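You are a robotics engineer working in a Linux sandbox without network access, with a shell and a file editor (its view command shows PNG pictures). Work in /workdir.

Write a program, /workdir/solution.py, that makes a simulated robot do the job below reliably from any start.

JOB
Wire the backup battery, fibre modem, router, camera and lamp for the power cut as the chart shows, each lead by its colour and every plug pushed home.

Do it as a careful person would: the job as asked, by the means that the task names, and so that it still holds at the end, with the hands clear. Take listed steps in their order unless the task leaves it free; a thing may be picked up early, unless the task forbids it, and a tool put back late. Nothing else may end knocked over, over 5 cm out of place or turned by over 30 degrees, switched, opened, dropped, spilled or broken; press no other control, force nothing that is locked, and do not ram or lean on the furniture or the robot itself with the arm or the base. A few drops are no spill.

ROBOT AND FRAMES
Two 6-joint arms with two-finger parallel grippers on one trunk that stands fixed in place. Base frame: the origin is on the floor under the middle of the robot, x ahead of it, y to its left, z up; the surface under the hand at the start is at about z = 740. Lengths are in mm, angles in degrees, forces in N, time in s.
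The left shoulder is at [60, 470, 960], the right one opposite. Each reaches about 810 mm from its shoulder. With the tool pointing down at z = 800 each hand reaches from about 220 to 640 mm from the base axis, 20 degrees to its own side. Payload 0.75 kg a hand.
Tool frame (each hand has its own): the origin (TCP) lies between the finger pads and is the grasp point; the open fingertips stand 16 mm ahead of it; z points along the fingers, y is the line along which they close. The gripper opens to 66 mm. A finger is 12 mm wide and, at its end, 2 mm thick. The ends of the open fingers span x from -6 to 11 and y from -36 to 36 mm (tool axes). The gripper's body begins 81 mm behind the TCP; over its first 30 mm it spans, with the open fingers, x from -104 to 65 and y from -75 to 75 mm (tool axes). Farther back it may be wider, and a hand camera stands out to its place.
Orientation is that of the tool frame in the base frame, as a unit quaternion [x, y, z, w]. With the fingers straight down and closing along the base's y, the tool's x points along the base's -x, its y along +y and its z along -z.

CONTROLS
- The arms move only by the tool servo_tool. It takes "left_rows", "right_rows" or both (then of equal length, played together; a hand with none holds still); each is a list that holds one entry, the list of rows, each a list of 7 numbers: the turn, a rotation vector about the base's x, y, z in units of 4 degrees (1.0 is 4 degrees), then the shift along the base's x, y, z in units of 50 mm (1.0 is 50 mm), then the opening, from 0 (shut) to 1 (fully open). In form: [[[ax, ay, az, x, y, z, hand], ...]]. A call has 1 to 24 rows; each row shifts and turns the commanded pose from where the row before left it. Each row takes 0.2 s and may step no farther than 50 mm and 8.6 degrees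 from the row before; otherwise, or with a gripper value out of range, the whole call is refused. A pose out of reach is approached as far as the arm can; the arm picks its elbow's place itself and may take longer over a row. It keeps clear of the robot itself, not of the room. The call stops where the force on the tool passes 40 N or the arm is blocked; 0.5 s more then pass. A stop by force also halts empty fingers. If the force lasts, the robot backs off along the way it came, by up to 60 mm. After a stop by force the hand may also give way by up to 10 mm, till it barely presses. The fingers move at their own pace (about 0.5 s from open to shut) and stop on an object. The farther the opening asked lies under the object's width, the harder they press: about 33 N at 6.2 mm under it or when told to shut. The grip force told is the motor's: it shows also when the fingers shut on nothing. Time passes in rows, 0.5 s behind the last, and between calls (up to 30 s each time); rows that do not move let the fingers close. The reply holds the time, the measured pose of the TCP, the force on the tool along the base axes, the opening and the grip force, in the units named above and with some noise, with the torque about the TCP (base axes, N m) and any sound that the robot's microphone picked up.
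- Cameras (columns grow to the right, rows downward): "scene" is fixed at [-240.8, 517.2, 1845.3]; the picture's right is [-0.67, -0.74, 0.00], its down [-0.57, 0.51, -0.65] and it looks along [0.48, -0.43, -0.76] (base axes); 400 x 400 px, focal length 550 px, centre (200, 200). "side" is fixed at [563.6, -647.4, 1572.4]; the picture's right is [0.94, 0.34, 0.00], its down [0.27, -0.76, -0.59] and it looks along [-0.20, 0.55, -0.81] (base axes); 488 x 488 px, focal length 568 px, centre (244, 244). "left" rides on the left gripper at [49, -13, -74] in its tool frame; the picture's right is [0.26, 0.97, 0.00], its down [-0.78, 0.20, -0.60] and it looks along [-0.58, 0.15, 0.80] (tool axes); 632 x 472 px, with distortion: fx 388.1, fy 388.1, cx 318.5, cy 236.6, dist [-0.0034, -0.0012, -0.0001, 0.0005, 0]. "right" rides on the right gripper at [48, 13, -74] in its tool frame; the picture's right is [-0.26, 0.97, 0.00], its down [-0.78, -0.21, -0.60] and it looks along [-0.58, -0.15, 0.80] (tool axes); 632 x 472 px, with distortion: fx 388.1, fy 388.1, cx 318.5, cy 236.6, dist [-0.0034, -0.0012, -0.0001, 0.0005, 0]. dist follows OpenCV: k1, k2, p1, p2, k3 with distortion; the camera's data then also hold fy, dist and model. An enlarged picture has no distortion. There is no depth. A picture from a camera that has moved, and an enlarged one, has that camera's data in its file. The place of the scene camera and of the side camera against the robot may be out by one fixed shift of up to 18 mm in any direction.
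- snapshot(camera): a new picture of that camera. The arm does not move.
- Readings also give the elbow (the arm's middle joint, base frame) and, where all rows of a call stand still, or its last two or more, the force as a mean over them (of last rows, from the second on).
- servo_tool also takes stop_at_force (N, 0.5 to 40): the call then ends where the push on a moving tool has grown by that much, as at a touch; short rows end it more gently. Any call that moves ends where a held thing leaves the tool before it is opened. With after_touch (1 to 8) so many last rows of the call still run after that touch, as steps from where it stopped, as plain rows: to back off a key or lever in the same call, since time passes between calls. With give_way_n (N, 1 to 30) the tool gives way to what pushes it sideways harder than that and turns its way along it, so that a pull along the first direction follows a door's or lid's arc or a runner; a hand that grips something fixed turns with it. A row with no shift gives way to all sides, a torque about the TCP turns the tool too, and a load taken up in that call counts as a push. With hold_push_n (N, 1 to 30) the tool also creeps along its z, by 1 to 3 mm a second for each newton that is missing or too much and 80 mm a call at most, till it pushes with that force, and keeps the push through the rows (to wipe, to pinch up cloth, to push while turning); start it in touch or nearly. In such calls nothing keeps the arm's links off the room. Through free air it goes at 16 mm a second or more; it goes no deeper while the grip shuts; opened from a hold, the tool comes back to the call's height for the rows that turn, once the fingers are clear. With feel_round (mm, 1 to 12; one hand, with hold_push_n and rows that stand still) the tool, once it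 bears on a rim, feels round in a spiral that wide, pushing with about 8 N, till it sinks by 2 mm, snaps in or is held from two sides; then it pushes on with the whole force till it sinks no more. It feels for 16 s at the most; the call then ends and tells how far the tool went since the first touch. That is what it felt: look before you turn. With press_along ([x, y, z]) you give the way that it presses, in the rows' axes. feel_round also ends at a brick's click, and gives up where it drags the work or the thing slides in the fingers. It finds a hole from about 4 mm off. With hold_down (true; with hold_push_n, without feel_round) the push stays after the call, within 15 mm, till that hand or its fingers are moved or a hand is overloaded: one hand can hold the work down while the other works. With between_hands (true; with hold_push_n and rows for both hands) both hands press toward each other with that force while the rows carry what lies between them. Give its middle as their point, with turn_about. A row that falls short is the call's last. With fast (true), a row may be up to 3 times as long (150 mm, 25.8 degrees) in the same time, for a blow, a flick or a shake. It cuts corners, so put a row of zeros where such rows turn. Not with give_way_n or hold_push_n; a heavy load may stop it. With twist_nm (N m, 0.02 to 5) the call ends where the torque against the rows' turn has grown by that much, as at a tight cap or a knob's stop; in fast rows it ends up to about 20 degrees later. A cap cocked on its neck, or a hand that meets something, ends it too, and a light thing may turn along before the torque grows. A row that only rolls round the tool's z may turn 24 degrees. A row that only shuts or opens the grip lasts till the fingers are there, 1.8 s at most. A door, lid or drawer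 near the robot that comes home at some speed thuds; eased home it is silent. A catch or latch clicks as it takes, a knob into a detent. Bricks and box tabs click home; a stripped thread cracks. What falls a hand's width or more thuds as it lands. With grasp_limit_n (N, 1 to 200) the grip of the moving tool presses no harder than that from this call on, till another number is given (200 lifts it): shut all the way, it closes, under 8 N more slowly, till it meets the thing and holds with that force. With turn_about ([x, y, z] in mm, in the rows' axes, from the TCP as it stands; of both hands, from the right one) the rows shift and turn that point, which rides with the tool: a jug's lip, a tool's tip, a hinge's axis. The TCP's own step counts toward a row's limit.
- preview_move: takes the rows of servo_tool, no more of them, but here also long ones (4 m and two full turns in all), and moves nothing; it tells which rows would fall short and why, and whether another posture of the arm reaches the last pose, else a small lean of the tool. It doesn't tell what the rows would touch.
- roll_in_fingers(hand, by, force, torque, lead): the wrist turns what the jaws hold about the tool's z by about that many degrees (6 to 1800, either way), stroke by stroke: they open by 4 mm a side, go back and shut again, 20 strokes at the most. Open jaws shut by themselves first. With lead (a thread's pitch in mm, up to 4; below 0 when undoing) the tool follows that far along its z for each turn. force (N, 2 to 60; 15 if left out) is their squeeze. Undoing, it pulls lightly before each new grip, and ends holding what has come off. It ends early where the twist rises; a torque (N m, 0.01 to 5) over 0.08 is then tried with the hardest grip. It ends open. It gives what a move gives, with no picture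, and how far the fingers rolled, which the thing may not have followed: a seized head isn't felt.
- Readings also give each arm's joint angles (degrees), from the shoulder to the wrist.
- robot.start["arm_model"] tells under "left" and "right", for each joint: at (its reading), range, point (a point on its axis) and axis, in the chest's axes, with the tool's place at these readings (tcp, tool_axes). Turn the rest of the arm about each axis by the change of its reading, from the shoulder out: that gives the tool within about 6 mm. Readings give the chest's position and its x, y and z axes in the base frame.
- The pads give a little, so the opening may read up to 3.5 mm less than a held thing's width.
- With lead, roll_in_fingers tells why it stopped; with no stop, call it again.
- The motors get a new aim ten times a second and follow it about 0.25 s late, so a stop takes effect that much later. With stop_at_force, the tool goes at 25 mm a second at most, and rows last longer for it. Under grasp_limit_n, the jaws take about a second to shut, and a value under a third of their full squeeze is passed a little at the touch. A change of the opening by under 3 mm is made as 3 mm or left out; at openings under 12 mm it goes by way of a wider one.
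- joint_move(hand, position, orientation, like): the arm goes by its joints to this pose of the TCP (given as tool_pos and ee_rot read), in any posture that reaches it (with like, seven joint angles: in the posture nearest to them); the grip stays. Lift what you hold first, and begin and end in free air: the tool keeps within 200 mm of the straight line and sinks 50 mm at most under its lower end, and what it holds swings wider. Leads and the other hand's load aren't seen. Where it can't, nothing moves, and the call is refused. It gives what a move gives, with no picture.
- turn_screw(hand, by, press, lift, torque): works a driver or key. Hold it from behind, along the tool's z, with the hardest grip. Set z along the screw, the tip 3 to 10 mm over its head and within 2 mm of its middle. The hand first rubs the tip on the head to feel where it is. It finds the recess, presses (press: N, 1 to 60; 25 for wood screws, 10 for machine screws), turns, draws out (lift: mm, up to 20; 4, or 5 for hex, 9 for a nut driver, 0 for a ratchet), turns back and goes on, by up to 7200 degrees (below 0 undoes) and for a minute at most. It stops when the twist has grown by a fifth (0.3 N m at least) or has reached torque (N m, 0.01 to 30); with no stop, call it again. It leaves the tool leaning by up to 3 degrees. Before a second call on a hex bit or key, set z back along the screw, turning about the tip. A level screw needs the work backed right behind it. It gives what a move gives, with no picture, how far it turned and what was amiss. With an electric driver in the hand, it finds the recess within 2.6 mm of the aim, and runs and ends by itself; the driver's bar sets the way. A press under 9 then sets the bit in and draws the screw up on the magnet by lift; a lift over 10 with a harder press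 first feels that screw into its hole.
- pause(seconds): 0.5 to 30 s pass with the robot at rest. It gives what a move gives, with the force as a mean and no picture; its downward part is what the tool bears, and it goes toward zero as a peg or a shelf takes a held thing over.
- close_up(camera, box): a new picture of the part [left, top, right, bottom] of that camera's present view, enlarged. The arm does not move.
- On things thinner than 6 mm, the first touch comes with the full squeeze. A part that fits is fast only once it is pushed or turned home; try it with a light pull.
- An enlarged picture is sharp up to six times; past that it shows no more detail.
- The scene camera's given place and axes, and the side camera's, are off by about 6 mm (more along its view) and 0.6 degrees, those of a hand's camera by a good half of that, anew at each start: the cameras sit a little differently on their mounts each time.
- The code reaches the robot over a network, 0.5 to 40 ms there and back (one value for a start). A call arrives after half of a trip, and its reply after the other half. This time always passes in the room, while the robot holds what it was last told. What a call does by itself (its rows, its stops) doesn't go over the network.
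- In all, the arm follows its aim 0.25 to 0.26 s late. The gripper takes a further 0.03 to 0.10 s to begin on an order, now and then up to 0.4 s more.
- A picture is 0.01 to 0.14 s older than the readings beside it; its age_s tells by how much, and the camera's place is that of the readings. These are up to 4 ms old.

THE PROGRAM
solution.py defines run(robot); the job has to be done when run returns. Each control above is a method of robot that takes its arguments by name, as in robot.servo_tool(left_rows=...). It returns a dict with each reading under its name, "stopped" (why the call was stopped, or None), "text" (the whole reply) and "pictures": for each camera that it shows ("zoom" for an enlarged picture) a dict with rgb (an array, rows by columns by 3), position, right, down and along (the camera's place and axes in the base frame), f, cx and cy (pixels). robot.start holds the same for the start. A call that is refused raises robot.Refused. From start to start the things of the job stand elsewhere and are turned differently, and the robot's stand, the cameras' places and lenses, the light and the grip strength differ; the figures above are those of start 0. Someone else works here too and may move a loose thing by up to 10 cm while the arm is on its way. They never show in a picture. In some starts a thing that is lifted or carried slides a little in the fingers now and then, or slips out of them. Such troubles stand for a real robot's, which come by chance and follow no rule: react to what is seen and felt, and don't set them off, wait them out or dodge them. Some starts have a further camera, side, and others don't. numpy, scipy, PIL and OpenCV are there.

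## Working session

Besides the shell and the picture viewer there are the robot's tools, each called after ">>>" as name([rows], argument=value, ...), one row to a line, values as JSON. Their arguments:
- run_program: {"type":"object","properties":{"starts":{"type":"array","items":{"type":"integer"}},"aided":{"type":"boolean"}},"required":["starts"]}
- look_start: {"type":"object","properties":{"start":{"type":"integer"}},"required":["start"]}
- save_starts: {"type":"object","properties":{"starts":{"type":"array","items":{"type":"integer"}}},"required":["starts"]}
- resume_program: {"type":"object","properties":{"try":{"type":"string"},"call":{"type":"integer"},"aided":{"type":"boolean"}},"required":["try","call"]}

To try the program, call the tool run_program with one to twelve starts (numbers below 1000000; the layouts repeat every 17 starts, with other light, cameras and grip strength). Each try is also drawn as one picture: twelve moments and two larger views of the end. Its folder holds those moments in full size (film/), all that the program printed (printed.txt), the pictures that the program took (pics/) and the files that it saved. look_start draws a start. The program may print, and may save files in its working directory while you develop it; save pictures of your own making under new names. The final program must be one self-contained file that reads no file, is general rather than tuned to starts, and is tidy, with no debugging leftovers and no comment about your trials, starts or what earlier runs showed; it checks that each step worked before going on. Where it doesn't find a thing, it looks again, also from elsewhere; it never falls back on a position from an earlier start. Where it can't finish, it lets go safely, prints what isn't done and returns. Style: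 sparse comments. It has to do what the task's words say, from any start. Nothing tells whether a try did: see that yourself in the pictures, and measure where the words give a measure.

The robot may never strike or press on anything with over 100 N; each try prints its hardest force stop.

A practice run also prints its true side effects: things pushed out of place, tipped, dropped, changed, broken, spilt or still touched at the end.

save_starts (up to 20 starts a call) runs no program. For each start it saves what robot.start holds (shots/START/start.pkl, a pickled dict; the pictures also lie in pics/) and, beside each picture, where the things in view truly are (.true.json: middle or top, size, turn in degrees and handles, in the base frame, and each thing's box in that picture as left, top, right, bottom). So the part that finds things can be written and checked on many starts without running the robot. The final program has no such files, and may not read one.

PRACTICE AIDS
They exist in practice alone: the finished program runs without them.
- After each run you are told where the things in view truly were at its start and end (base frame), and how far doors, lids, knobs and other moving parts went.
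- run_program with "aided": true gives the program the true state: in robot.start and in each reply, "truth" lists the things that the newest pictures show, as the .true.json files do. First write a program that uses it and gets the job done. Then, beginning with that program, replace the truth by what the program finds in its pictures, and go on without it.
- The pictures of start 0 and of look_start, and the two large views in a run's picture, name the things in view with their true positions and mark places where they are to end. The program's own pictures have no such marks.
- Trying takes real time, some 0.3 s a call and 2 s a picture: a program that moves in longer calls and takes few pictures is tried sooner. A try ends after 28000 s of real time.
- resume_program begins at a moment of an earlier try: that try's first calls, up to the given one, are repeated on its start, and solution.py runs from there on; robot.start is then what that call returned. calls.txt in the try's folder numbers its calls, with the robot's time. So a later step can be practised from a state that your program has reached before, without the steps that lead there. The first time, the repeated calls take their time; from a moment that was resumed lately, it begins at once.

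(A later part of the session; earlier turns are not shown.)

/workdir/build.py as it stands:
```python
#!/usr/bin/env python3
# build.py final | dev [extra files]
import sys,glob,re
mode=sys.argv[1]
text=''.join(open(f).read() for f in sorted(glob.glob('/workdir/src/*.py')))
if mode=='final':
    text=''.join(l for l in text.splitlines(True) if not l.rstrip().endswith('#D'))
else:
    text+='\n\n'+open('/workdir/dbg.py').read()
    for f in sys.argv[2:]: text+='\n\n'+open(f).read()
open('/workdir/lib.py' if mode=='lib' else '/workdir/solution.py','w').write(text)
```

```bash
cd /workdir && sed -n 420,520p src/g_job.py && cat src/f_plan.py
```

```text
    def check(self, socket):
        """Looks whether a socket's plug is home, and pushes it on if it stands out."""
        plug = self.plug_at(socket)
        print('   gap', plug and -self.board.mouth(socket).local(plug.pose.p)[0], socket.device, socket.label, plug and round(plug.pose.yaw - self.board.pose.yaw))  #D
        if plug is None:
            self.board.filled.discard(socket)
        elif self.board.mouth(socket).local(plug.pose.p)[0] < -HOME_GAP:
            self.reseat(plug, socket)
        else:
            self.board.filled.add(socket)

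    def take(self):
        """Takes hold of the planned plug, on the table or in its socket. Returns its pose in the tool's frame."""
        if self.plan.socket in self.board.filled:
            print('PLAN', self.robot.calls, self.plan.socket, round(self.plan.cost), self.plan.arm.side, tuple(self.plan.hold), 'UNPLUG', self.board.pose.local(self.plan.spot.p), self.board.pose.local(self.plan.foot.p))  #D
            in_hand = self.grip_in_socket(self.plan)
            self.pull_out(self.plan, self.board.mouth(self.plan.socket), in_hand)
            return in_hand
        above, plug = self.inspect(self.plan)
        for _ in range(3):
            self.revise(plug)
            plug = self.hover(self.plan, above)
            if abs(folded(plug.roll - self.plan.plug.roll)) < ASKEW:
                return self.pick(self.plan._replace(plug=plug))
        raise Trouble(f'it is not clear how the {plug.colour} plug lies')

    def next_step(self):
        """Maps the table, then takes one plug to its socket, or it or its whole lead to a better place."""
        self.survey(SURVEY_SHIFTS[self.fruitless % len(SURVEY_SHIFTS)])
        checkpoint(self)  #D
        self.fruitless += 1
        self.plan = self.planner.next_plan()
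        if self.plan is None:
            raise Trouble('no loose plug can be taken')
        in_hand, self.fruitless = self.take(), 0
        plan, colour = self.plan, self.plan.plug.colour
        if plan.foot:
            self.lay_out(plan, in_hand)
            self.lay_down(plan)
            self.planner.on_top, self.planner.strikes[colour] = colour, 0
        elif plan.spot:
            self.lay_down(plan)
        else:
            self.carry(plan, in_hand)
            self.planner.on_top = colour
            self.plug_in(plan, in_hand)
            self.planner.strikes[colour] = 0

    def wire(self):
        """Works till every plug has been seen at home with nothing touched since, or till no more headway is made."""
        for _ in range(5 * MOST_STEPS):
            complete = len(self.board.filled) == len(SOCKETS)
            weary = self.fruitless > 15 or self.planner.steps.total() >= MOST_STEPS
            if self.touched and (complete or weary or self.fruitless > 3 or any(arm.heard_pop for arm in self.arms)):
                doubtful = self.board.filled | set(self.unchecked)
                self.unchecked = [socket for socket in SOCKETS[::self.active.sign] if socket in doubtful]
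                self.touched = False
                for arm in self.arms:
                    arm.heard_pop = False
            if not self.unchecked and (complete or weary):
                return
            try:
                self.free_hand()
                self.plan = None
                if self.unchecked:
                    self.check(self.unchecked.pop(0))
                else:
                    self.next_step()
            except (Trouble, self.robot.Refused) as trouble:
                print('TROUBLE', self.robot.calls, end=' ')  #D
                print(trouble)
                self.planner.setbacks += [self.plan] if self.plan else []

    def finish(self):
        for step in (self.free_hand, lambda: self.park(self.active)):
            try:
                step()
            except (Trouble, self.robot.Refused) as trouble:
                print(trouble)
        for socket in SOCKETS:
            if socket not in self.board.filled or socket in self.unchecked:
                print(f'not done: the {socket.colour} plug for {socket.device} {socket.label}')


def run(robot):
    job = Job(robot)
    try:
        for arm in job.arms:
            job.calibrate(arm)
    except (Trouble, robot.Refused) as trouble:
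        print(f'nothing is wired: {trouble}')
        return
    pickle.dump(dict(state=job.board.state, errors=[a.errors for a in job.arms]), open('cal.pkl', 'wb'))  #D
    job.wire()
    job.finish()


# back: from the plug's front to the fingertips; rise: their height over its underside; flip: 180 to face the cable
Hold = namedtuple('Hold', 'back pitch roll rise flip play')
# spot: where to lay the plug instead of plugging it in; foot: where to lay the far plug if the whole lead is lifted;
# release: the hold at the spot, which is rolled so that a tipped plug comes to lie flat
Plan = namedtuple('Plan', 'cost arm plug hold socket spot foot release', defaults=(None,) * 3)
FINGERTIP = np.array([3.5, 0, 16])
FIRM_HOLDS = [Hold(back, pitch, roll, .7, 0, play) for back in (12, 9, 16) for pitch in (25, 20, 30, 15, 35, 40, 45)
              for roll in (0, -10, 10) for play in (6, 3)]
PLAIN_HOLDS = [hold for hold in FIRM_HOLDS if (hold.back, hold.roll, hold.play) == (12, 0, 6)]
LOOSE_HOLDS = [Hold(back, pitch, roll, rise, flip, play)
               for back, rise in ((12, .7), (5, .7), (18, .7), (12, 4.3), (30, .3), (42, 0)) for pitch in (10, -10, 30)
               for roll in (0, -15, 15, -30, 30) for flip in (0, 180) for play in (6, 3)
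               if back != 30 or (pitch > 0) == (flip == 0)]
BOOT_HOLDS = [Hold(31, pitch, roll, .3, 0, play) for pitch in (30, 20, 40)
              for roll in (0, -20, 20, -30, 30, -40, 40) for play in (6, 3)]
ASKEW, TIPPED, MOST_ROLL = 12, 60, 45
REACH_ACROSS = 85
MOST_STRIKES = 3
CAUGHT = 80


def held_width(kind, hold):
    length, width, _ = KINDS[kind].body
    return width if hold.back < length + 3 else 6 if hold.back < length + 14 else 4


def opening_for(kind, hold):
    return held_width(kind, hold) + 2 * hold.play


def on_body(hold):
    return hold.back < 25


def meets(plug, hold):
    """Whether the higher of two slanted fingers still meets the plug as they shut."""
    height, width = height_of(plug), held_width(plug.kind, hold)
    if on_body(hold) and abs(plug.roll) > ASKEW:
        return hold.play < 4 and hold.rise < 1 and abs(hold.roll) < 20
    return hold.rise + (width + hold.play) * abs(np.sin(np.radians(hold.roll))) < min(height, (height + width) / 2, 10) - 2.5


def grasp_pose(plug, hold):
    """The tool's pose for a hold on a plug that lies on the table; a hold on the body follows its slope and roll."""
    slope = np.degrees(np.arcsin(plug.pose.R[2, 0]))
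    roll = np.clip(plug.roll, -MOST_ROLL, MOST_ROLL) * (abs(plug.roll) > ASKEW)
    way = on_body(hold) * (-1 if hold.flip else 1)
    axes = hand_axes(plug.pose.yaw + hold.flip, hold.pitch + way * slope, hold.roll + way * roll)
    above = hold.rise + 5 * abs(axes[2, 0]) + opening_for(plug.kind, hold) / 2 * abs(axes[2, 1])
    return Pose(plug.pose([-hold.back, 0, 0]) + UP * (above - height_of(plug) / 2) - axes @ FINGERTIP, axes)


def nominal_in_hand(kind, hold):
    """A plug's pose in the tool's frame once the fingers have squared it."""
    plug = Plug(1, None, kind, Pose(np.zeros(3), np.eye(3)))
    return grasp_pose(plug, hold._replace(roll=0)).inverse()


def gate_pose(arm, mouth, in_hand):
    """The tool's pose before a socket from which the camera sees its mouth, and the held plug against the bare board."""
    behind, _, above = in_hand.local(arm.mount.p)
    rise = np.clip(75 * (above - 5) / -behind - 26, -5, 20)
    return (mouth @ in_hand.inverse()).shifted(mouth.R @ [-75, -17 * arm.sign, rise])


def backed_off(tool, distance):
    return tool.shifted(-tool.R[:, 2] * distance)


def cheapest(plans):
    return min(filter(None, plans), key=lambda plan: plan.cost, default=None)


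def strip(pose, along, across):
    """Points on both sides of a pose's x axis, 1 mm apart unless the ranges give a step."""
    x, y = np.meshgrid(np.arange(*along), np.r_[np.arange(*across), -np.arange(*across)], indexing='ij')
    return pose(np.stack([x, y, 0 * x], -1))


def pieces(mask, least_area):
    _, numbers, stats, _ = cv2.connectedComponentsWithStats(mask.astype(np.uint8))
    return numbers * (stats[numbers, cv2.CC_STAT_AREA] >= least_area)


class Planner:
    """Chooses from the map of the table what to do next, with which arm and by which hold."""

    def __init__(self, board):
        self.board, self.known = board, {}
        self.labels = self.loop_distance = self.crowding = self.on_top = None
        self.setbacks, self.steps, self.strikes = [], Counter(), Counter()

    def study(self, colour):
        """Works out how far each cell is from the loops of the other plugged leads, and how crowded it is."""
        others = (self.labels >= 0) & (self.labels != COLOURS.index(colour))
        loops = others & np.isin(self.labels, [COLOURS.index(socket.colour) for socket in self.board.filled])
        loops &= pieces(cv2.dilate(loops.astype(np.uint8), disc(3)), 600) > 0
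        self.loop_distance = np.minimum(cv2.distanceTransform((~loops).astype(np.uint8), cv2.DIST_L2, 3), 40)
        self.crowding = sum(100 * cv2.blur(others.astype(np.float32), size) for size in ((49, 35), (97, 67)))
        self.crowding += 40 - self.loop_distance

    def cells(self, image, points, outside=UNSEEN):
        index = (self.board.pose.local(points)[..., :2] - ZONE[0::2]).round().astype(int)
        inside = ((index >= 0) & (index < image.shape)).all(-1)
        index = np.clip(index, 0, np.array(image.shape) - 1)
        return np.where(inside, image[index[..., 0], index[..., 1]], outside)

    def patch(self, pose, along, across):
        return self.cells(self.labels, strip(pose, along, across))

    def near_loop(self, pose, along, half_width):
        return self.cells(self.loop_distance, strip(pose, along, (.5, half_width)), 40).min() < 3

    def covered(self, plug, hold):
        """Whether a loop lies on the part of a plug that would stand out ahead of the fingers."""
        kind = KINDS[plug.kind]
        return self.near_loop(plug.pose, (-hold.back, kind.tip[0]), kind.body[1] / 2)

    def pieces_of(self, colour):
        return pieces((self.labels == COLOURS.index(colour)) | (self.labels == SHADED) & (colour == 'black'), 40)

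    def unbroken(self, plugs):
        """Whether the map shows a lead all the way from plug to plug and clear of all loops, so that nothing lies over it."""
        parts = self.pieces_of(plugs[0].colour)
        first, second = self.cells(parts, [plug.pose([-12, 0, 0]) for plug in plugs])
        return first == second > 0 and self.loop_distance[parts == first].min() > 4

    def trapped(self, plug):
        """Whether a plug has slid under a loop, which then cuts its lead in two on the map."""
        parts = self.pieces_of(plug.colour)
        own = parts == max(1, np.median(self.cells(parts, strip(plug.pose, (-20, 0), (.5, 4)))))
        ends = [cv2.dilate(part.astype(np.uint8), disc(5)) > 0 for part in (own, (parts > 0) & ~own)]
        cuts = ends[0] & ends[1] & (self.loop_distance < 2)
        return self.cells(cuts, strip(plug.pose, (-110, -8), (.5, 50)), False).any()

    def outlook(self, pose, first):
        """A cost for where a plug is dragged or pushed to when the other end of its lead goes into a socket."""
        drag = np.linalg.norm(pose.p - self.board.mouth(first).p) + 55 - LEAD_LENGTHS[first.colour]
        rest = -drag if drag > 0 else min(-drag / 4, 30)
        along = np.r_[rest - np.array([40, 15, -10]), np.linspace(0, rest, 4) - 12]
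        costs = self.cells(self.crowding, pose(np.outer(along, [1, 0, 0])), 50)
        return costs[:3].mean() + costs[3:].mean() / 3 + abs(rest) / 20

    def lying(self, plug, x, y, yaw):
        return self.board.pose @ Pose([x, y, KINDS[plug.kind].body[2] / 2], heading(yaw))

    def clutter(self, plug, hold):
        """A cost for the other cables that the fingers would land on or pinch; loops count most."""
        half, own = held_width(plug.kind, hold) / 2, COLOURS.index(plug.colour)
        on_top, middle, beside = (self.patch(plug.pose, (-hold.back - 6, -hold.back + 7), across)
                                  for across in ((.5, half - 1), (.5, half + 3), (half + 3, half + hold.play + 3.5)))
        area = ((middle >= 0) & (middle != own)).sum() + (beside >= 0).sum()
        if hold.rise > 4:
            area = .1 * area + ((on_top >= 0) & (on_top != own)).sum()
        caught = self.near_loop(plug.pose, (-hold.back - 8, -hold.back + 9), half + hold.play + 3)
        return area + CAUGHT * caught + 20 * self.covered(plug, hold) + 150 * ((on_top == own).mean() < .25)

    def strain(self, arm, tools, opening, needed=3., own=None):
        """A cost for poses near the arm's limits or near an obstacle; infinite if there is no room."""
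        slack = min(arm.slack(tool) for tool in tools)
        room = min(clearance(self.board, tool, opening, own=own) for tool in tools) if slack > 0 else 0
        if slack <= 0 or room < needed or np.ptp([arm.solve(tool)[3] for tool in tools]) > np.radians(70):
            return np.inf
        return max(0, 12 - slack) + max(0, 7 - room)

    def plugging_strain(self, arm, socket, hold):
        key = arm.side, socket, hold.back, hold.pitch, frozenset(self.board.filled)
            mouth, in_hand = self.board.mouth(socket), nominal_in_hand(socket.kind, hold)
            home = mouth @ in_hand.inverse()
            ways = [home, home.shifted(mouth.R[:, 0] * -30), gate_pose(arm, mouth, in_hand)]
            self.known[key] = self.strain(arm, ways, KINDS[socket.kind].body[1] + 6, 1.5, socket)

    def picking_strain(self, arm, plug, hold):
        tool = grasp_pose(plug, hold)
        ways = [tool, backed_off(tool, 30), backed_off(tool, 30).shifted(UP * 30)]
        return self.strain(arm, ways, opening_for(plug.kind, hold))

    def twists(self, arm, plug, hold, goal, release):
        """Whether carrying a plug to a pose would put a turn into its cable."""
        return arm.long_way_round(grasp_pose(plug, hold), grasp_pose(plug._replace(pose=goal, roll=0), release))

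    def convenient(self, spot, socket):
        """Whether some arm can take a plug from a spot to its socket with room to spare, even if it lies a little turned."""
        key = socket, *spot.p.round(), round(spot.yaw), frozenset(self.board.filled)
            plugs = [Plug(1, socket.colour, socket.kind, spot.varied(np.r_[0, 0, 0, 0, 0, yaw])) for yaw in (0, -15, 15)]
            self.known[key] = any(self.plugging_strain(arm, socket, hold) < 12
                                  and all(self.picking_strain(arm, plug, hold) < 8 for plug in plugs)
                                  for arm in self.board.arms for hold in PLAIN_HOLDS)

    def penalty(self, socket, arm, hold):
        """A cost for doing again what has failed before."""
        return sum(8 * ((failed.arm, failed.hold.back) == (arm, hold.back)) + 4 * (failed.hold.pitch == hold.pitch)
                   for failed in self.setbacks if failed.socket == socket)

    def ranked(self, plug, socket, arms, holds, awkwardness):
        """Arms and holds with what they cost before the reach is checked, cheapest first."""
        clutter, options = {}, []
        for arm, hold in itertools.product(arms, [hold for hold in holds if meets(plug, hold)]):
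            key = hold.back, hold.rise, hold.play
            if key not in clutter:
                clutter[key] = self.clutter(plug, hold)
            options.append((awkwardness(hold) + clutter[key] + self.penalty(socket, arm, hold), arm, hold))
        return sorted(options, key=lambda option: option[0])

    def direct(self, plug, socket, arms, limit=35.):
        """A plan to take a plug straight to its socket."""
        def awkwardness(hold):
            return {12: 0, 9: 3, 16: 11}[hold.back] + abs(hold.pitch - 25) / 3 + abs(hold.roll) + 6 - hold.play

        holds = [hold for hold in FIRM_HOLDS if KINDS[plug.kind].round or not hold.roll]
        best = Plan(limit, None, plug, None, socket)
        for cost, arm, hold in self.ranked(plug, socket, arms, holds, awkwardness):
            cost += self.plugging_strain(arm, socket, hold) if cost < best.cost else 0
            cost += self.picking_strain(arm, plug, hold) if cost < best.cost else 0
            if cost < best.cost and not self.twists(arm, plug, hold, self.board.mouth(socket), hold._replace(roll=0)):
                best = best._replace(cost=cost, arm=arm, hold=hold)
        return best if best.arm else None

    def loose_holds(self, plug, socket, arm, flips=(0, 180)):
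        """The best few plans for taking a plug that is only to be moved, cheapest first."""
        def awkwardness(hold):
            return (abs(hold.back - 12) / 3 + abs(hold.pitch - 15) / 8 + abs(hold.roll) / 4 + hold.rise * 2 + hold.flip / 30
                    + 6 - hold.play)

        holds = [hold for hold in LOOSE_HOLDS if hold.flip in flips]
        if abs(plug.roll) > TIPPED:
            holds = [hold for hold in BOOT_HOLDS if abs(folded(hold.roll - plug.roll)) < MOST_ROLL + 12]
        ranked = self.ranked(plug, socket, [arm], holds, awkwardness)
        plans = (Plan(cost + self.picking_strain(arm, plug, hold), arm, plug, hold, socket) for cost, _, hold in ranked)
        return sorted(itertools.islice((plan for plan in plans if plan.cost < np.inf), 8), key=lambda plan: plan.cost)

    def put_at(self, plans, spot, foot=None):
        """The cheapest of some plans when the plug is to be laid down at a spot."""
        for plan in plans:
            release, laid = plan.hold, plan.plug._replace(pose=spot, roll=0)
            if abs(plan.plug.roll) > TIPPED:
                roll = np.clip(folded(plan.hold.roll - plan.plug.roll), -MOST_ROLL, MOST_ROLL)
                release = plan.hold._replace(roll=roll, rise=2 + abs(plan.hold.pitch) / 8, play=3)
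            strain = self.picking_strain(plan.arm, laid, release)
            if strain < 8 and (foot or not self.twists(plan.arm, plan.plug, plan.hold, spot, release)):
                return plan._replace(cost=plan.cost + strain, spot=spot, foot=foot, release=release)
        return None

    def spots(self, plug, socket):
        """Free places for a plug with a cost for each, cheapest first."""
        own, start, mouth = COLOURS.index(plug.colour), self.board.pose.inverse() @ plug.pose, self.board.mouth(socket)
        anchors = [self.board.mouth(other)([-35, 0, 0]) for other in self.plugged(plug.colour)]
        places = []
        for x, y, yaw in itertools.product(range(-190, -60, 15), range(-400, 360, 20), range(-90, 91, 30)):
            spot, moved = self.lying(plug, x, y, yaw), np.hypot(x - start.p[0], y - start.p[1])
            taut = any(np.linalg.norm(spot([-35, 0, 0]) - anchor) > LEAD_LENGTHS[plug.colour] - 115 for anchor in anchors)
            if 25 < moved < 420 and not taut:
                cells, turned = self.patch(spot, (-40, 20, 2), (1, 22, 2)), abs((yaw - start.yaw + 180) % 360 - 180)
                crowding = ((cells >= 0) & (cells != own)).sum() / 3 + (cells == UNSEEN).mean() * 20
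                crowding += self.cells(self.crowding, spot([-12, 0, 0]), 50) / 2
                places.append((crowding + moved / 25 + turned / 15 + np.linalg.norm(spot.p - mouth.p) / 50, spot))
        return sorted(places, key=lambda place: place[0])

    def shifting(self, plans):
        """Completes one of some plans for taking a plug with a place nearby where it is easy to take."""
        for cost, spot in self.spots(plans[0].plug, plans[0].socket) if plans else []:
            plan = self.put_at(plans, spot)
            if plan and self.convenient(spot, plan.socket):
                return plan._replace(cost=plan.cost + cost)
        return None

    def lanes(self, plan, near, far):
        """Where an arm can lay a lead out toward the other side: a cost, the held plug's place and the far plug's."""
        span, way = LEAD_LENGTHS[plan.plug.colour], -plan.arm.sign
        last, lanes = way * REACH_ACROSS - self.board.pose.p[1], []
        for x, y, slant in itertools.product(range(-200, -109, 10), range(-420, 361, 20), range(-60, 61, 20)):
            slack = max(0, way * (y - last) + span)
            end = np.array([x + slant + .5 * slack, y + way * (span - slack)])
            if slack < 240 and -220 <= end[0] <= -100 and -420 < end[1] < 360:
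                spot = self.lying(plan.plug, *end, way * (90 - min(slack / 2, 70)))
                foot = self.lying(plan.plug, x, y, -90 * way)
                at_spot, at_foot = self.cells(self.crowding, [spot([-12, 0, 0]), foot([-20, 0, 0])], 50)
                cost = min(at_spot + self.outlook(foot, near), at_foot + self.outlook(spot, far)) + (at_spot + at_foot) / 4
                lanes.append((cost + slack / 4 + (abs(x + 160) + abs(end[0] + 160)) / 30, spot, foot))
        return sorted(lanes, key=lambda lane: lane[0])

    def laying(self, plans):
        """Completes one of some plans for taking a plug with a lane for its whole lead."""
        if not plans:
            return None
        socket = plans[0].socket
        near, far = sorted((socket, mate_of(socket)), key=lambda end: plans[0].arm.sign * place_of(end))
        extra = 45 * (near.kind != socket.kind) + 10 * sum(failed.socket == socket for failed in self.setbacks)
        for cost, spot, foot in self.lanes(plans[0], near, far):
            plan = self.convenient(foot, far) and self.convenient(spot, near) and self.put_at(plans, spot, foot)
            if plan:
                return plan._replace(cost=plan.cost + cost + extra)
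        return None

    def regrips(self, plug, socket):
        """Plans for taking hold of a plug in its socket, cheapest first."""
        plans = [Plan(self.plugging_strain(arm, socket, hold) + abs(hold.pitch - 25) / 3 + self.penalty(socket, arm, hold),
                      arm, plug, hold, socket) for arm in self.board.arms for hold in PLAIN_HOLDS]
        return sorted((plan for plan in plans if plan.cost < np.inf), key=lambda plan: plan.cost)

    def plugged(self, colour):
        return [socket for socket in SOCKETS if socket.colour == colour and socket in self.board.filled]

    def pairs(self, colour):
        """A lead's plugs on the table with the sockets that they are meant for, from left to right."""
        sockets = [socket for socket in SOCKETS if socket.colour == colour and socket not in self.board.filled]
        plugs = find_plugs(self.labels, colour, self.board)[:len(sockets)]
        if len({socket.kind for socket in sockets}) == 2:
            plugs.sort(key=lambda plug: -(self.patch(plug.pose, (-22, 0), (.5, 10)) == COLOURS.index(colour)).sum())
            if len(plugs) == 1:
                sockets = [socket for socket in sockets if socket.kind == plugs[0].kind]
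        elif len(plugs) == len(sockets):
            plugs.sort(key=lambda plug: -plug.pose.p[1])
        else:
            sockets = sockets[::1 if plugs and plugs[0].pose.yaw > 0 else -1]
        return [(plug._replace(kind=socket.kind), socket) for plug, socket in zip(plugs, sockets)]

    def first_end(self, colour, pairs):
        """Lays a lead out afresh unless it lies on top, the right way round and so that both ends will be easy to take."""
        plugs, arms = [plug for plug, _ in pairs], self.board.arms
        plans = filter(None, (self.direct(plug, socket, arms) for plug, socket in pairs))
        plan = cheapest(plan._replace(cost=plan.cost + sum(self.outlook(plug.pose, plan.socket) for plug in plugs
                                                           if plug is not plan.plug)) for plan in plans)
        easy = len(plugs) == 2 and plan and plan.cost < 40 and self.unbroken(plugs)
        amiss = self.steps[colour] < 8 and (len(plugs) < 2 or plugs[0].pose.p[1] < plugs[1].pose.p[1])
        if amiss or self.strikes[colour] >= MOST_STRIKES or not (easy or colour == self.on_top):
            return cheapest(self.laying(self.loose_holds(plug, socket, arm, [0])) for plug, socket in pairs for arm in arms)
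        return plan

    def second_end(self, colour, pairs, first):
        """Takes a lead's second plug to its socket or to a better place. If it is caught, the lead is begun anew."""
        arms = self.board.arms
        if colour == self.on_top and self.strikes[colour] < MOST_STRIKES:
            if not pairs:
                return None
            plug, socket = pairs[0]
            plan = (self.direct(plug, socket, arms)
                    or cheapest(self.shifting(self.loose_holds(plug, socket, arm)) for arm in arms))
            if plan and plan.cost < CAUGHT and not self.trapped(plug):
                return plan
        regrips = self.regrips(Plug(1, colour, first.kind, self.board.mouth(first)), first)
        return cheapest(self.laying([plan for plan in regrips if plan.arm is arm]) for arm in arms)

    def plan_for(self, colour):
        self.study(colour)
        pairs, plugged = self.pairs(colour), self.plugged(colour)
        print('   lead', colour, self.strikes[colour], [(round(plug.score, 2), plug.kind, *self.board.pose.local(plug.pose.p)[:2].round().tolist(), round(plug.pose.yaw)) for plug, _ in pairs])  #D
        if plugged:
            return self.second_end(colour, pairs, plugged[0])
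        return self.first_end(colour, pairs) or cheapest(self.shifting(self.loose_holds(plug, socket, arm))
                                                         for plug, socket in pairs for arm in self.board.arms)

    def next_plan(self):
        """Finishes a lead before the next, and takes those near the board before loops hang over them."""
        def begun(colour):
            return colour == self.on_top or bool(self.plugged(colour))

        def turn_of(colour):
            rows = np.r_[0, np.nonzero(self.labels == COLOURS.index(colour))[0]]
            return self.steps[colour] // 12, colour != self.on_top, not begun(colour), -np.percentile(rows, 70)

        for colour in sorted((colour for colour in COLOURS if len(self.plugged(colour)) < 2), key=turn_of):
            plan = self.plan_for(colour)
            if plan or begun(colour):
                self.steps[colour] += 1
                self.strikes[colour] += 1
                self.on_top = colour if colour == self.on_top else None
                return plan
        return None

    def revised(self, plan, plug):
        """A plan of the same sort for a plug that has been seen from close by."""
        self.study(plug.colour)
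        arm, socket = plan.arm, plan.socket if plug.kind == plan.socket.kind else mate_of(plan.socket)
        if (plan.foot or socket != plan.socket) and abs(plug.roll) <= TIPPED:
            return self.laying(self.loose_holds(plug, socket, arm, [0]))
        ready = abs(plug.roll) <= TIPPED and (plan.spot is None or plug.colour == self.on_top)
        plan = ready and self.direct(plug, socket, [arm], 42) or self.shifting(self.loose_holds(plug, socket, arm))
        return None if plan and plan.cost >= CAUGHT and self.plugged(plug.colour) else plan
```

```bash
cd /workdir && cat src/d_space.py src/e_table.py && cat exp/v3.py exp/jam.py exp/full.py
```

```text
def device_boxes():
    boxes = [(0, device.depth, device.y - device.width / 2, device.y + device.width / 2, 0, device.height)
             for device in DEVICES.values()]
    router, camera, lamp = (DEVICES[name].y for name in ('ROUTER', 'CAMERA', 'LAMP'))
    return boxes + [(0, 115, -383, 383, 0, 26), (80, 100, router - 75, router + 75, 0, 130),
                    (16, 74, camera - 21, camera + 21, 0, 124), (17, 65, lamp - 23, lamp + 23, 145, 185),
                    (45, 65, lamp - 6, lamp + 6, 0, 160)]


# the devices, the chart behind them and the neighbouring work place, as x, y and z ranges in the board frame
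FIXED_BOXES = device_boxes() + [(120, 400, -300, 400, 0, 330), (-300, 400, -900, -490, 0, 260)]
ROBOT_BODY = (-400, 168, -700, 700, 0, 905)


def corners(box):
    return np.array(list(itertools.product(box[0:2], box[2:4], box[4:6])), float)


def wire_frame(vertices):
    """Points along the edges and across the faces of a body with eight corners."""
    steps = np.array([s for s in itertools.product(*[np.linspace(0, 1, 6)] * 3) if 0 in s or 1 in s])
    weights = np.array([np.prod(np.where(corner, steps, 1 - steps), 1) for corner in itertools.product((0, 1), repeat=3)])
    return weights.T @ np.asarray(vertices, float)


HAND_BODY = np.vstack([
    wire_frame(corners((-24, 24, -77, 77, -96, -69))), wire_frame(corners((38, 64, -25, 25, -93, -68))),
    wire_frame(corners((-38, 24, -26, 26, -225, -96))),
    wire_frame([(x, y, z) for (x, z) in ((-106, -98), (-116, -119), (-45, -117), (-70, -138)) for y in (-26, 26)])])
FINGER = np.vstack([wire_frame([(x, y, z) for z, xs, ys in pair for x in xs for y in ys]) for pair in (
    ((16, (-4, 6), (0, 2.5)), (-42, (-31, 33), (3, 24))), ((-42, (-31, 33), (3, 24)), (-69, (-22, 22), (4, 26))))])


def hand_points(opening):
    finger = FINGER + [0, opening / 2, 0]
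    return np.vstack([HAND_BODY, finger, finger * [1, -1, 1]])


def distance_to_boxes(points, boxes):
    boxes = np.asarray(boxes, float)
    roughly = np.maximum(boxes[:, 0::2] - points.max(0), points.min(0) - boxes[:, 1::2]).max(1)
    if roughly.min() > 40:
        return 40
    boxes = boxes[roughly <= 40]
    gaps = np.maximum(boxes[:, 0::2] - points[:, None], points[:, None] - boxes[:, 1::2])
    return min(40, (np.linalg.norm(np.maximum(gaps, 0), axis=2) + np.minimum(gaps.max(2), 0)).min())


def clearance(board, tool, opening, load=np.zeros((0, 3)), own=None):
    """How far a hand keeps from the devices, the plugs in all sockets but its own and the robot, and its body from the table."""
    boxes, points = list(FIXED_BOXES), tool(np.vstack([hand_points(opening), load]))
    for socket in board.filled - {own}:
        y = place_of(socket)
        boxes.append((-38, 0, y - 9, y + 9, SOCKET_HEIGHT - 7, SOCKET_HEIGHT + 6))
    local = board.pose.local(points)
    return min(distance_to_boxes(local, boxes), distance_to_boxes(points, [ROBOT_BODY]), local[:len(HAND_BODY), 2].min() + 6)


COLOURS = list(LEAD_LENGTHS)
UNSEEN, SHADED, BARE = -3, -2, -1
ROUNDING = 1.5
WOOD_TINT = np.float32([1, .58, .32])
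HELD_SPREAD = np.array([1.2, .4, .7, 2, 3, 1.5])
LYING_SPREAD = np.array([3, 3, 1.5, 3, 3, 8])
HOVER_SPREAD = np.array([2, 2, 2, 4, 5, 4])
SEATED_SPREAD = np.array([6, .8, .5, 1, 2, 3])
FIT_REACHES = (4, 2.5, 1.5, .8)
ZONE = (-278, -3, -500, 410)


def disc(radius):
    return cv2.getStructuringElement(cv2.MORPH_ELLIPSE, (2 * radius + 1,) * 2)


def zone_grid(height):
    x, y = np.meshgrid(np.arange(ZONE[0], ZONE[1]), np.arange(ZONE[2], ZONE[3]), indexing='ij')
    return np.stack([x, y, np.full(x.shape, height)], -1).astype(float)


def colourfulness(rgb, colour, wood):
    """Above zero where a pixel is more like a lead of that colour than like wood of that brightness."""
    red, green, blue = np.moveaxis(np.log(rgb + 8.), -1, 0)
    light = red - np.log(wood + 8.)
    if colour == 'black':
        return np.minimum(-light - .6, np.minimum(.5 + red - green, .5 + red - blue))
    if colour == 'white':
        return np.minimum(np.minimum(blue - red + .5, light - .1), np.minimum(.2 + red - green, .25 + red - blue))
    if colour == 'yellow':
        overexposed = rgb[..., 1] > 246
        return np.minimum(np.minimum(green - blue - np.where(overexposed, .2, .65), .29 - abs(red - green)), light + .1)
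    if colour == 'red':
        return np.minimum(red - green - 1, light + .4)
    return np.minimum(blue - red - .35, blue - green) if colour == 'blue' else np.minimum(green - red - .2, green - blue)


def label_table(view, board, most_slant=1.5):
    """A picture as a map of the table at 1 mm a cell: the index of a lead's colour, BARE or UNSEEN."""
    grid = board.pose(zone_grid(5))
    rgb = view.sample(view.rgb, grid).astype(np.float32)
    free = 1 - view.finger_mask(1.5)
    for socket in board.filled:
        around = board.mouth(socket)(corners((-34, 0, -11, 11, -8, 8)))
        if view.camera.local(around)[:, 2].min() > 20:
            cv2.fillConvexPoly(free, cv2.convexHull(view.pixels(around).round().astype(np.int32)), 0)
    free[:2] = free[-2:] = free[:, :2] = free[:, -2:] = 0
    ray = grid - view.camera.p
    seen = (view.sample(free, grid) > 0) & (np.linalg.norm(ray, axis=-1) < most_slant * -ray[..., 2])
    seen &= grid[..., 0] > ROBOT_BODY[1] + 15
    red = rgb[..., 0] + 8
    wooden, wood = (seen & like_wood(rgb)).astype(np.float32), np.full(red.shape, view.wood + 8, np.float32)
    for size in (30, 9):
        wooden *= red > .6 * wood
        wood = (cv2.GaussianBlur(red * wooden, (0, 0), size) + wood * .02) / (cv2.GaussianBlur(wooden, (0, 0), size) + .02)
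    scores = np.array([colourfulness(rgb, colour, wood - 8) for colour in COLOURS])
    labels = np.where(seen, np.where(scores.max(0) > 0, scores.argmax(0), BARE), UNSEEN).astype(np.int8)
    contrast, black = np.linalg.norm(rgb - wood[..., None] * WOOD_TINT, axis=-1), labels == COLOURS.index('black')
    brightness = rgb.max(-1)
    for index in range(len(COLOURS)):
        own = labels == index
        labels[own & ~black & (brightness < .42 * cv2.dilate(brightness * own, disc(4)))] = SHADED
        labels[own & (contrast < .5 * cv2.dilate(contrast * own, disc(2)))] = BARE
    distance = cv2.distanceTransform(((labels < 0) | black).astype(np.uint8), cv2.DIST_L2, 3)
    redness = np.where(black, red / (rgb[..., 2] + 8), 9).astype(np.float32)
    neutral = cv2.dilate(cv2.erode((redness < 1.8).astype(np.uint8), np.ones((2, 2))), disc(1)) > 0
    brown = cv2.erode(redness, disc(3)) > 2.3
    labels[black & ((distance < 4.5) & ~neutral | (distance < 11.5) & brown)] = SHADED
    return labels


def plug_template(kind, yaw, radius):
    """Weights for a plug seen from above, about the middle of its body: positive on it, negative around it."""
    length, width, _ = KINDS[kind].body
    x, y = np.mgrid[-radius:radius + 1, -radius:radius + 1]
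    along, across = np.moveaxis(np.stack([x, y], -1) @ heading(yaw)[:2, :2], -1, 0)
    behind = -along - length / 2
    body = (abs(along) < length / 2) & (abs(across) < width / 2 + .5)
    tail = (behind >= 0) & (behind < 16) & (abs(across) < np.where(behind < 10, 3, 2))
    around = (abs(across) < width / 2 + 7) & (along < length / 2 + 14) & (behind < 12) & ~body & ~tail
    around &= (along < 0) | (abs(across) > KINDS[kind].tip[1] / 2 + 1) | (along > length / 2 + KINDS[kind].tip[0] + 1)
    ahead = (along > length / 2 + 2) & (along < length / 2 + 16) & (abs(across) < 3)
    flanks = body & (abs(across) > 3)
    parts = (.75, flanks), (.25, tail), (-1, around), (-.1, ahead)
    return sum(weight * part / part.sum() for weight, part in parts).astype(np.float32)


# pose: at the body's front face, with x along the plug; roll: how far the plug is rolled about that x from lying flat
Plug = namedtuple('Plug', 'score colour kind pose roll', defaults=(0.,))


def height_of(plug):
    _, width, height = KINDS[plug.kind].body
    return width * abs(np.sin(np.radians(plug.roll))) + height * abs(np.cos(np.radians(plug.roll)))


def resting(plug, **changes):
    """A plug of another kind or roll in the same place on the table."""
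    other = plug._replace(**changes)
    return other._replace(pose=plug.pose.shifted(UP * (height_of(other) - height_of(plug)) / 2))


def find_plugs(labels, colour, board, radius=30):
    """The plugs of one colour on a map, best first."""
    own = labels == COLOURS.index(colour)
    doubtful = (labels == UNSEEN) | (labels >= 0) | ((labels == SHADED) & (colour == 'black'))
    evidence = np.pad(np.where(own, 1, .3 * doubtful).astype(np.float32), radius + 8, constant_values=.3)
    thick = cv2.morphologyEx(own.astype(np.uint8), cv2.MORPH_OPEN, disc(3))
    fullness = cv2.blur(thick.astype(np.float32), (13, 13))
    kinds, found = {socket.kind for socket in SOCKETS if socket.colour == colour}, []
    templates = {(kind, yaw): plug_template(kind, yaw, radius) for kind in kinds for yaw in range(-180, 180, 6)}
    for _ in range(12):
        row, column = np.unravel_index(fullness.argmax(), fullness.shape)
        if fullness[row, column] < .4:
            break
        cv2.circle(fullness, (int(column), int(row)), 14, 0, -1)
        patch = evidence[row:row + 2 * radius + 17, column:column + 2 * radius + 17]
        matches = {key: cv2.minMaxLoc(cv2.matchTemplate(patch, template, cv2.TM_CCORR)) for key, template in templates.items()}
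        (kind, yaw), (_, score, _, (right, down)) = max(matches.items(), key=lambda match: match[1][1])
        length, _, height = KINDS[kind].body
        middle = Pose([row + down - 8 + ZONE[0], column + right - 8 + ZONE[2], height / 2], heading(yaw))
        found.append(Plug(score, colour, kind, board.pose @ middle.shifted(middle.R[:, 0] * length / 2)))
    found.sort(key=lambda plug: -plug.score)
    return [plug for k, plug in enumerate(found) if plug.score > .5 and all(apart(plug, other) for other in found[:k])]


def apart(one, other):
    offset = other.pose.local(one.pose([-11, 0, 0])) + [11, 0, 0]
    return abs(offset[0]) > 19 or abs(offset[1]) > 10


def plug_parts(kind):
    """The vertices of a plug's body and of its boot; x points along the plug from the body's front face."""
    (length, width, height), rounding = KINDS[kind].body, ROUNDING
    angles = np.linspace(0, 2 * np.pi, 32, endpoint=False) + .01
    ring = np.c_[0 * angles, np.cos(angles), np.sin(angles)]
    core = (ring if KINDS[kind].round else np.sign(ring)) * [0, width / 2 - rounding, height / 2 - rounding]
    body = [core + rounding * np.cos(slope) * ring + [end + way * rounding * (np.sin(slope) - 1), 0, 0]
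            for end, way in ((0, 1), (-length, -1)) for slope in np.radians([0, 30, 60, 90])]
    return np.vstack(body), np.vstack([ring * 3.5 - [length, 0, 0], ring * 2.5 - [length + 10, 0, 0]])


def outline(view, pose, kind):
    """Points on a plug's visible outline, in its own frame, and the outward directions there in the picture."""
    parts = plug_parts(kind)
    pixels = [view.pixels(pose(part)).astype(np.float32) for part in parts]
    scale, points, normals = view.lens.focal[0] / view.camera.local(pose.p)[2], [], []
    for k, part in enumerate(parts):
        order = cv2.convexHull(pixels[k], returnPoints=False)[:, 0]
        order = np.r_[order, order[0]]
        steps = np.diff(pixels[k][order], axis=0)
        way = np.r_[0, np.cumsum(np.linalg.norm(steps, axis=1))]
        stops = np.arange(0, way[-1], .7 * scale)
        places = np.transpose([np.interp(stops, way, coordinate) for coordinate in part[order].T])
        tangents = steps[np.searchsorted(way, stops, 'right') - 1]
        other = cv2.convexHull(pixels[1 - k])
        free = np.array([cv2.pointPolygonTest(other, tuple(pixel), True) < -.8 * scale for pixel in view.pixels(pose(places))])
        free &= places[:, 0] > -KINDS[kind].body[0] - 9
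        points.append(places[free])
        normals.append(tangents[free, ::-1] * [1, -1])
    normals = np.vstack(normals)
    return np.vstack(points), normals / np.linalg.norm(normals, axis=1, keepdims=True), scale


def find_edges(view, pose, colour, kind, reach):
    """Looks across a plug's outline, up to reach mm, for the place where its colour ends."""
    points, normals, scale = outline(view, pose, kind)
    pixels, step = view.pixels(pose(points)), max(.08, .4 / scale)
    side = int(max(.5, 2 / scale) / step)
    offsets = np.arange(-int(reach / step) - side, int(reach / step) + side + 1) * step
    lines = (pixels[:, None] + normals[:, None] * offsets[:, None] * scale).astype(np.float32)
    fingers = view.finger_mask(.3, (1, -1) if colour == 'black' else (1,))
    hidden = cv2.remap(fingers, lines, None, cv2.INTER_NEAREST, borderValue=1)
    smooth = cv2.GaussianBlur(view.rgb.astype(np.float32), (0, 0), max(.7, .12 * scale))
    profiles = cv2.remap(smooth, lines, None, cv2.INTER_LINEAR)
    likeness = np.tanh(colourfulness(profiles, colour, view.wood) / .25)
    slope = np.linalg.norm(np.gradient(np.sqrt(profiles + 8), axis=1), axis=2)
    drop = likeness[:, :-2 * side] - likeness[:, 2 * side:]
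    drop[likeness[:, :-2 * side] < -.3] = 0
    merit = np.clip(drop, 0, .8) * slope[:, side:-side] * (1 - .5 * (offsets[side:-side] / reach) ** 2)
    rows, best = np.arange(len(points)), merit.argmax(1) + side
    visible = hidden[:, len(offsets) // 2] == 0
    found = visible & (drop[rows, best - side] > .35) & (hidden[rows, best] == 0)
    before, peak, after = (slope[rows, best + k] for k in (-1, 0, 1))
    shift = offsets[best] + step * np.clip((before - after) / (2 * np.minimum(before + after - 2 * peak, -1e-6)), -1, 1)
    return points[found], normals[found] / scale, (pixels + normals * shift[:, None] * scale)[found], visible.sum()


def fit_plug(views, plug, spread, reaches=FIT_REACHES, first_change=np.zeros(6)):
    """Fits a plug's outline in the pictures. Spread tells how well it is known beforehand (mm and degrees about its
    middle); the new score is the share of its outline that is seen in place."""
    middle, change = Pose([-KINDS[plug.kind].body[0] / 2, 0, 0], np.eye(3)), np.zeros(6)
    roll = Pose(np.zeros(3), heading(0, 0, plug.roll))

    def moved(change):
        return plug.pose @ middle.varied(first_change + change) @ middle.inverse()

    def gaps(change):
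        pose = moved(change) @ roll
        return [((view.pixels(pose(points)) - places) * normals).sum(1)
                for view, (points, normals, places, _) in zip(views, edges)]

    def misses(change):
        errors = np.concatenate(gaps(change)) / (.2 * reach)
        return np.r_[.5 * errors / np.sqrt(1 + errors ** 2), change / spread]

    for reach in reaches:
        edges = [find_edges(view, moved(change) @ roll, plug.colour, plug.kind, reach) for view in views]
        change = least_squares(misses, change, x_scale=spread, xtol=1e-3, ftol=1e-4).x
    score = min((abs(gap) < .45).sum() / max(edge[3], 20) for gap, edge in zip(gaps(change), edges))
    show_fit(views, plug._replace(score=score, pose=moved(change)), first_change + change, edges)  #D
    return plug._replace(score=score, pose=moved(change))


def fit_rolled(views, plug, spread, reaches):
    """Fits a plug on the table together with its roll."""
    if KINDS[plug.kind].round:
        return fit_plug(views, plug, spread, reaches)
    fitted = fit_plug(views, plug, np.r_[spread[:3], 4 if abs(plug.roll) < 10 else 12, spread[4:]], reaches)
    tilt = np.degrees(np.arctan2(*fitted.pose.R[2, 1:]))
    return fitted._replace(pose=fitted.pose.varied(np.r_[0, 0, 0, -tilt, 0, 0]), roll=folded(plug.roll + tilt))


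def fit_lying(view, plug, spread, reaches):
    """Fits a plug on the table; if that goes badly, also as rolled over in other ways."""
    best = fit_rolled([view], plug, spread, reaches)
    for roll in (0, 90, 40, -40):
        if best.score < .7 and not KINDS[plug.kind].round and abs(folded(roll - plug.roll)) > 15:
            other = fit_rolled([view], resting(plug, roll=roll), spread, reaches)
            best = other if other.score > (max(best.score + .15, .55) if roll else best.score) else best
    return best


def fit_held(view, plug):
    """Fits a plug between the fingers, where it may sit askew or have slid."""
    best = plug._replace(score=-1)
    for shift, pitch in ((0, 0), (3, 0), (-3, 0), (0, 10), (0, -10)):
        if best.score < .9:
            other = fit_plug([view], best, HELD_SPREAD, (3, 2, 1.2, .8), np.array([shift, 0, 0, 0, pitch, 0]))
            best = other if other.score > best.score + .06 else best
    return best
CASES = [('033_start62', 238), ('033_start58', 264), ('033_start57', 209), ('033_start58', 620), ('033_start63', 454)]


def trial(job, plan, mouth, in_hand):
    print(plan.socket, plan.arm.side, tuple(plan.hold))
    global checkpoint
    checkpoint = lambda *a, **k: None
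    job.plug_in(plan, in_hand)
    job.check(plan.socket)
def run(robot):
    import traceback
    def clock_of(run, call):
        return float([l for l in open(f'/workdir/runs/{run}/calls.txt') if l.split()[0] == str(call)][0].split()[1])
    RUN, CALL = min(CASES, key=lambda c: abs(clock_of(*c) - robot.start['clock']))
    robot = Recorder(robot); sys.stdout = open('dbg.txt', 'w', buffering=1); t = time.time()
    try:
        job, more = restore(robot, RUN, CALL)
        trial(job, more['plan'], more['mouth'], more['in_hand'])
    except Exception: print(traceback.format_exc()[-500:])
    finally: print('time', time.time() - t, robot.calls); robot.save(); sys.stdout.flush()


def peek(job, plan, mouth, in_hand):
    arm = plan.arm
    held = plan.plug._replace(pose=arm.tool() @ in_hand)
    view = arm.zoom(np.vstack([held.pose(corners((-36, 10, -12, 12, -9, 9))), mouth(corners((0, 0, -14, 14, -10, 22)))]))
    held = fit_held(view, held)
    print('   PEEK', round(held.score, 2), 'in hand', in_hand.local(view.tool.local(held.pose.p)), np.degrees(turn_between(np.eye(3), in_hand.R.T @ view.tool.R.T @ held.pose.R)),
          'at mouth', mouth.local(held.pose.p), np.degrees(turn_between(np.eye(3), mouth.R.T @ held.pose.R)))
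plain_run = run


def run(robot):
    import traceback
    robot = Recorder(robot); t = time.time()
    sys.stdout = open('dbg.txt', 'w', buffering=1)
    try:
        plain_run(robot)
    except Exception:
        print(traceback.format_exc())
    finally:
        print('time', time.time() - t, robot.calls); robot.save(); sys.stdout.flush()


plain_calibrate = Job.calibrate


def calibrate_and_chart(job, arm):
    plain_calibrate(job, arm)
    if arm.side == 'left':
        job.travel(arm, Pose([300, 130, 930], hand_axes(-10, 25)))
        cv2.imwrite('chart.png', arm.zoom(job.board.pose([[150, -150, 130], [150, 150, 330], [150, 150, 130], [150, -150, 330]])).rgb[..., ::-1])


Job.calibrate = calibrate_and_chart
```

```bash
cd /workdir && sed -i "1s/.*/CASES = [('046_start69', 325), ('046_start77', 340), ('033_start58', 264), ('033_start62', 238)]/" exp/v3.py && ./build.py dev exp/jam.py exp/v3.py && ls runs | tail -8 && cat dbg.py | head -120 && cat lr.sh
```

```text
055_start69
056_start69
057_start77
058_start77
059_start69
060_start58
061_start58
062_start69
import pickle, time, os, sys
np.set_printoptions(precision=2, suppress=True, linewidth=190)
LOG = []
CALL_CAP = 2400


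def note(arm, reply):
    extra = [l for l in reply['text'].split('\n') if not l.startswith(('left_', 'right_', 'chest', 'clock', 'stops so far')) and 'joints allow' not in l]
    if extra or reply['stopped']:
        print('  NOTE', getattr(arm.robot, 'calls', 0), reply['clock'], reply['stopped'], extra)
    LOG.append(('move', getattr(arm.robot, 'calls', 0), arm.side, arm.command.copy(), arm.q.copy(), arm.sag.copy(), arm.force.copy(), arm.width))


class Recorder:
    def __init__(self, robot):
        self.inner, self.start, self.calls, self.record, self.truth = robot, robot.start, 0, [], robot.start.get('truth')
        self.Refused = robot.Refused

    def __getattr__(self, name):
        if name.startswith('__') or name == 'inner':
        def call(**kw):
            self.calls += 1
            if self.calls > CALL_CAP: raise RuntimeError('call cap')
            reply = getattr(self.inner, name)(**kw)
            light = dict(reply)
            if 'pictures' in light:
                light['pictures'] = {k: dict({a: b for a, b in v.items() if a != 'rgb'}, png=cv2.imencode('.png', np.ascontiguousarray(v['rgb']), [cv2.IMWRITE_PNG_COMPRESSION, 1])[1]) for k, v in reply['pictures'].items()}
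            if reply.get('truth'):
                self.truth = reply['truth']
            self.record.append((self.calls, name, kw, light))
            return reply
        return call

    def save(self):
        pickle.dump(dict(start=self.start, record=self.record, log=LOG), open('log.pkl', 'wb'))
        ims = [im for f in FITS for im in f]
        for k in range(0, len(ims), 16):
            page = (ims[k:k + 16] + [np.zeros_like(ims[0])] * 16)[:16]
            cv2.imwrite(f'fits{k // 16}.jpg', np.vstack([np.hstack(page[i:i + 4]) for i in range(0, 16, 4)]))


FITS = []


def show_fit(views, plug, change, edges):
    print(f'   fit {views[-1].call} v{len(views)} {plug.colour} {plug.kind} {plug.score:.2f}', change, round(plug.roll))
    ims = []
    for v, e in zip(views, edges):
        P = plug.pose @ Pose(np.zeros(3), heading(0, 0, plug.roll)); pts, n, scale = outline(v, P, plug.kind); u = v.pixels(P(pts)); c = v.pixels(plug.pose([-13, 0, 0]))
        k = 7 / scale; M = np.array([[-k, 0, 160 + k * c[0]], [0, -k, 140 + k * c[1]]])
        im = cv2.warpAffine((255 * (v.rgb / 255.) ** .7).astype('u1')[..., ::-1].copy(), M, (320, 280), flags=cv2.INTER_LINEAR)
        for p in u @ M[:, :2].T + M[:, 2]: cv2.circle(im, tuple((p * 8).astype(int)), 5, (255, 0, 255), -1, cv2.LINE_AA, 3)
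        for p in e[2] @ M[:, :2].T + M[:, 2]: cv2.circle(im, tuple((p * 8).astype(int)), 5, (255, 255, 0), -1, cv2.LINE_AA, 3)
        cv2.putText(im, f'{v.call} {plug.kind} {plug.score:.2f}', (3, 14), 0, .5, (255, 255, 255)); ims.append(im)
    FITS.append(ims)


def checkpoint(job, **more):
    robot = job.robot
    views, job.board.sightings, fit = job.board.sightings, [], job.board.__dict__.pop('fit', None)
    job.__dict__.pop('views', None)
    state = dict(job={k: v for k, v in job.__dict__.items() if k not in ('robot', 'arms', 'board', 'planner')}, state=job.board.state, more=more, filled=job.board.filled,
                 planner=dict(labels=job.planner.labels, setbacks=job.planner.setbacks, steps=dict(job.planner.steps), strikes=dict(job.planner.strikes), on_top=job.planner.on_top),
                 arms=[{k: v for k, v in a.__dict__.items() if k != 'robot'} for a in job.arms])
    job.board.sightings = views
    pickle.dump(flatten(state, job), open(f'ck{robot.calls}.pkl', 'wb')); print('CHECKPOINT', robot.calls)


def flatten(x, job):
    if isinstance(x, Pose): return ('@Pose', x.p, x.R)
    if isinstance(x, Arm): return ('@Arm', job.arms.index(x))
    if hasattr(x, '_fields'): return ('@' + type(x).__name__, *[flatten(v, job) for v in x])
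    if isinstance(x, dict): return ('@dict', [(flatten(k, job), flatten(v, job)) for k, v in x.items()])
    if isinstance(x, set): return ('@set', [flatten(v, job) for v in x])
    if isinstance(x, (list, tuple)): return type(x)(flatten(v, job) for v in x)
    return x


def unflatten(x, job):
    if isinstance(x, tuple) and x and isinstance(x[0], str) and x[0].startswith('@'):
        if x[0] == '@Arm': return job.arms[x[1]]
        if x[0] == '@dict': return {unflatten(k, job): unflatten(v, job) for k, v in x[1]}
        if x[0] == '@set': return {unflatten(v, job) for v in x[1]}
        return globals()[x[0][1:]](*[unflatten(v, job) for v in x[1:]])
    if isinstance(x, str): return x.removesuffix(' on edge')
    if isinstance(x, (list, tuple)): return type(x)(unflatten(v, job) for v in x)
    return x


def restore(robot, run, call):
    start = robot.start
    robot.start = pickle.load(open(f'/workdir/runs/{run}/log.pkl', 'rb'))['start']
    job = Job(robot); robot.calls = call
    state = unflatten(pickle.load(open(f'/workdir/runs/{run}/ck{call}.pkl', 'rb')), job)
    job.__dict__.update(state['job']); job.board.set_state(state['state'])
    for a, d in zip(job.arms, state['arms']): a.__dict__.update(d)
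    job.board.filled = state.get('filled', job.board.filled)
    if 'planner' in state:
        job.planner.__dict__.update(state['planner']); job.planner.steps, job.planner.strikes = Counter(job.planner.steps), Counter(job.planner.strikes)
    else:
        job.planner.labels = job.__dict__.pop('labels')[12:, :910]
    return job, state['more']


PAL = np.array([(0, 255, 255), (0, 0, 255), (0, 0, 0), (255, 80, 0), (255, 255, 255), (0, 200, 0), (90, 90, 90), (40, 70, 110), (60, 100, 150)], 'u1')


def show_map(job):
    im = PAL[job.planner.labels][::-1, ::-1].copy(); cv2.putText(im, str(job.robot.calls), (3, 280), 0, .6, (255, 255, 255))
    cv2.imwrite(f'map{job.robot.calls:04d}.png', im)
d=$(ls -d runs/*_start* | tail -1); echo $d
grep -v '^   fit' $d/dbg.txt | sed 's/  */ /g' | sed -E "s/NOTE ([0-9]+).*(heard: [a-z]+).*/NOTE \1 \2/; s/stopped in row ([0-9]+) \(\w+ hand\): (the arm was blocked|the force on the tool passed its limit at [0-9]+ N).*/row \1 \2/" | grep -vE '^ push (3|5|7|9|14|16|18|-[0-9]+) ' | cut -c1-150
```

>>> resume_program(try="046_start69", call=325)

```text
start 69: the program ran to its end; ended at 603 s after 31 calls; force stops 1, the hardest at 40 N; side effects: none; picture: runs/063_start69/film.png
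truly, at the start (base frame, mm): yellow lead middle [426.0, 21.0, 743.0]; yellow plug middle [397.0, 203.0, 746.0], turned 9.0 degrees; yellow plug middle [454.0, -162.0, 746.0], turned -171.0 degrees; white lead middle [375.0, -182.0, 743.0]; white plug middle [379.0, 20.0, 745.0], turned -1.0 degrees; white plug middle [370.0, -382.0, 744.0], turned 179.0 degrees; black lead middle [333.0, -37.0, 743.0]; black plug middle [308.0, 165.0, 746.0], turned 7.0 degrees; black plug middle [355.0, -239.0, 746.0], turned -173.0 degrees; green lead middle [325.0, -175.0, 743.0]; green plug middle [341.0, 50.0, 745.0], turned -8.0 degrees; green plug middle [319.0, -399.0, 744.0], turned 179.0 degrees; red lead middle [381.0, 77.0, 743.0]; red plug middle [349.0, 323.0, 746.0], turned 7.0 degrees; red plug middle [411.0, -170.0, 746.0], turned -173.0 degrees; blue lead middle [288.0, 14.0, 743.0]
truly, at the end (base frame, mm): yellow lead middle [387.0, 229.0, 761.0]; yellow plug middle [479.0, 298.0, 780.0], turned -90.0 degrees; yellow plug middle [479.0, 161.0, 780.0], turned -90.0 degrees; white lead middle [375.0, -183.0, 743.0]; white plug middle [378.0, 19.0, 745.0], turned -1.0 degrees; white plug middle [369.0, -383.0, 744.0], turned 179.0 degrees; black lead middle [333.0, -37.0, 743.0]; black plug middle [308.0, 164.0, 746.0], turned 5.0 degrees; black plug middle [356.0, -239.0, 746.0], turned -173.0 degrees; green lead middle [326.0, -175.0, 743.0]; green plug middle [341.0, 51.0, 745.0], turned -5.0 degrees; green plug middle [319.0, -399.0, 744.0], turned 179.0 degrees; red lead middle [374.0, -21.0, 762.0]; red plug middle [478.0, -16.0, 781.0], turned -90.0 degrees; red plug middle [356.0, 124.0, 746.0], turned -149.0 degrees; blue lead middle [288.0, 14.0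, 743.0]
```

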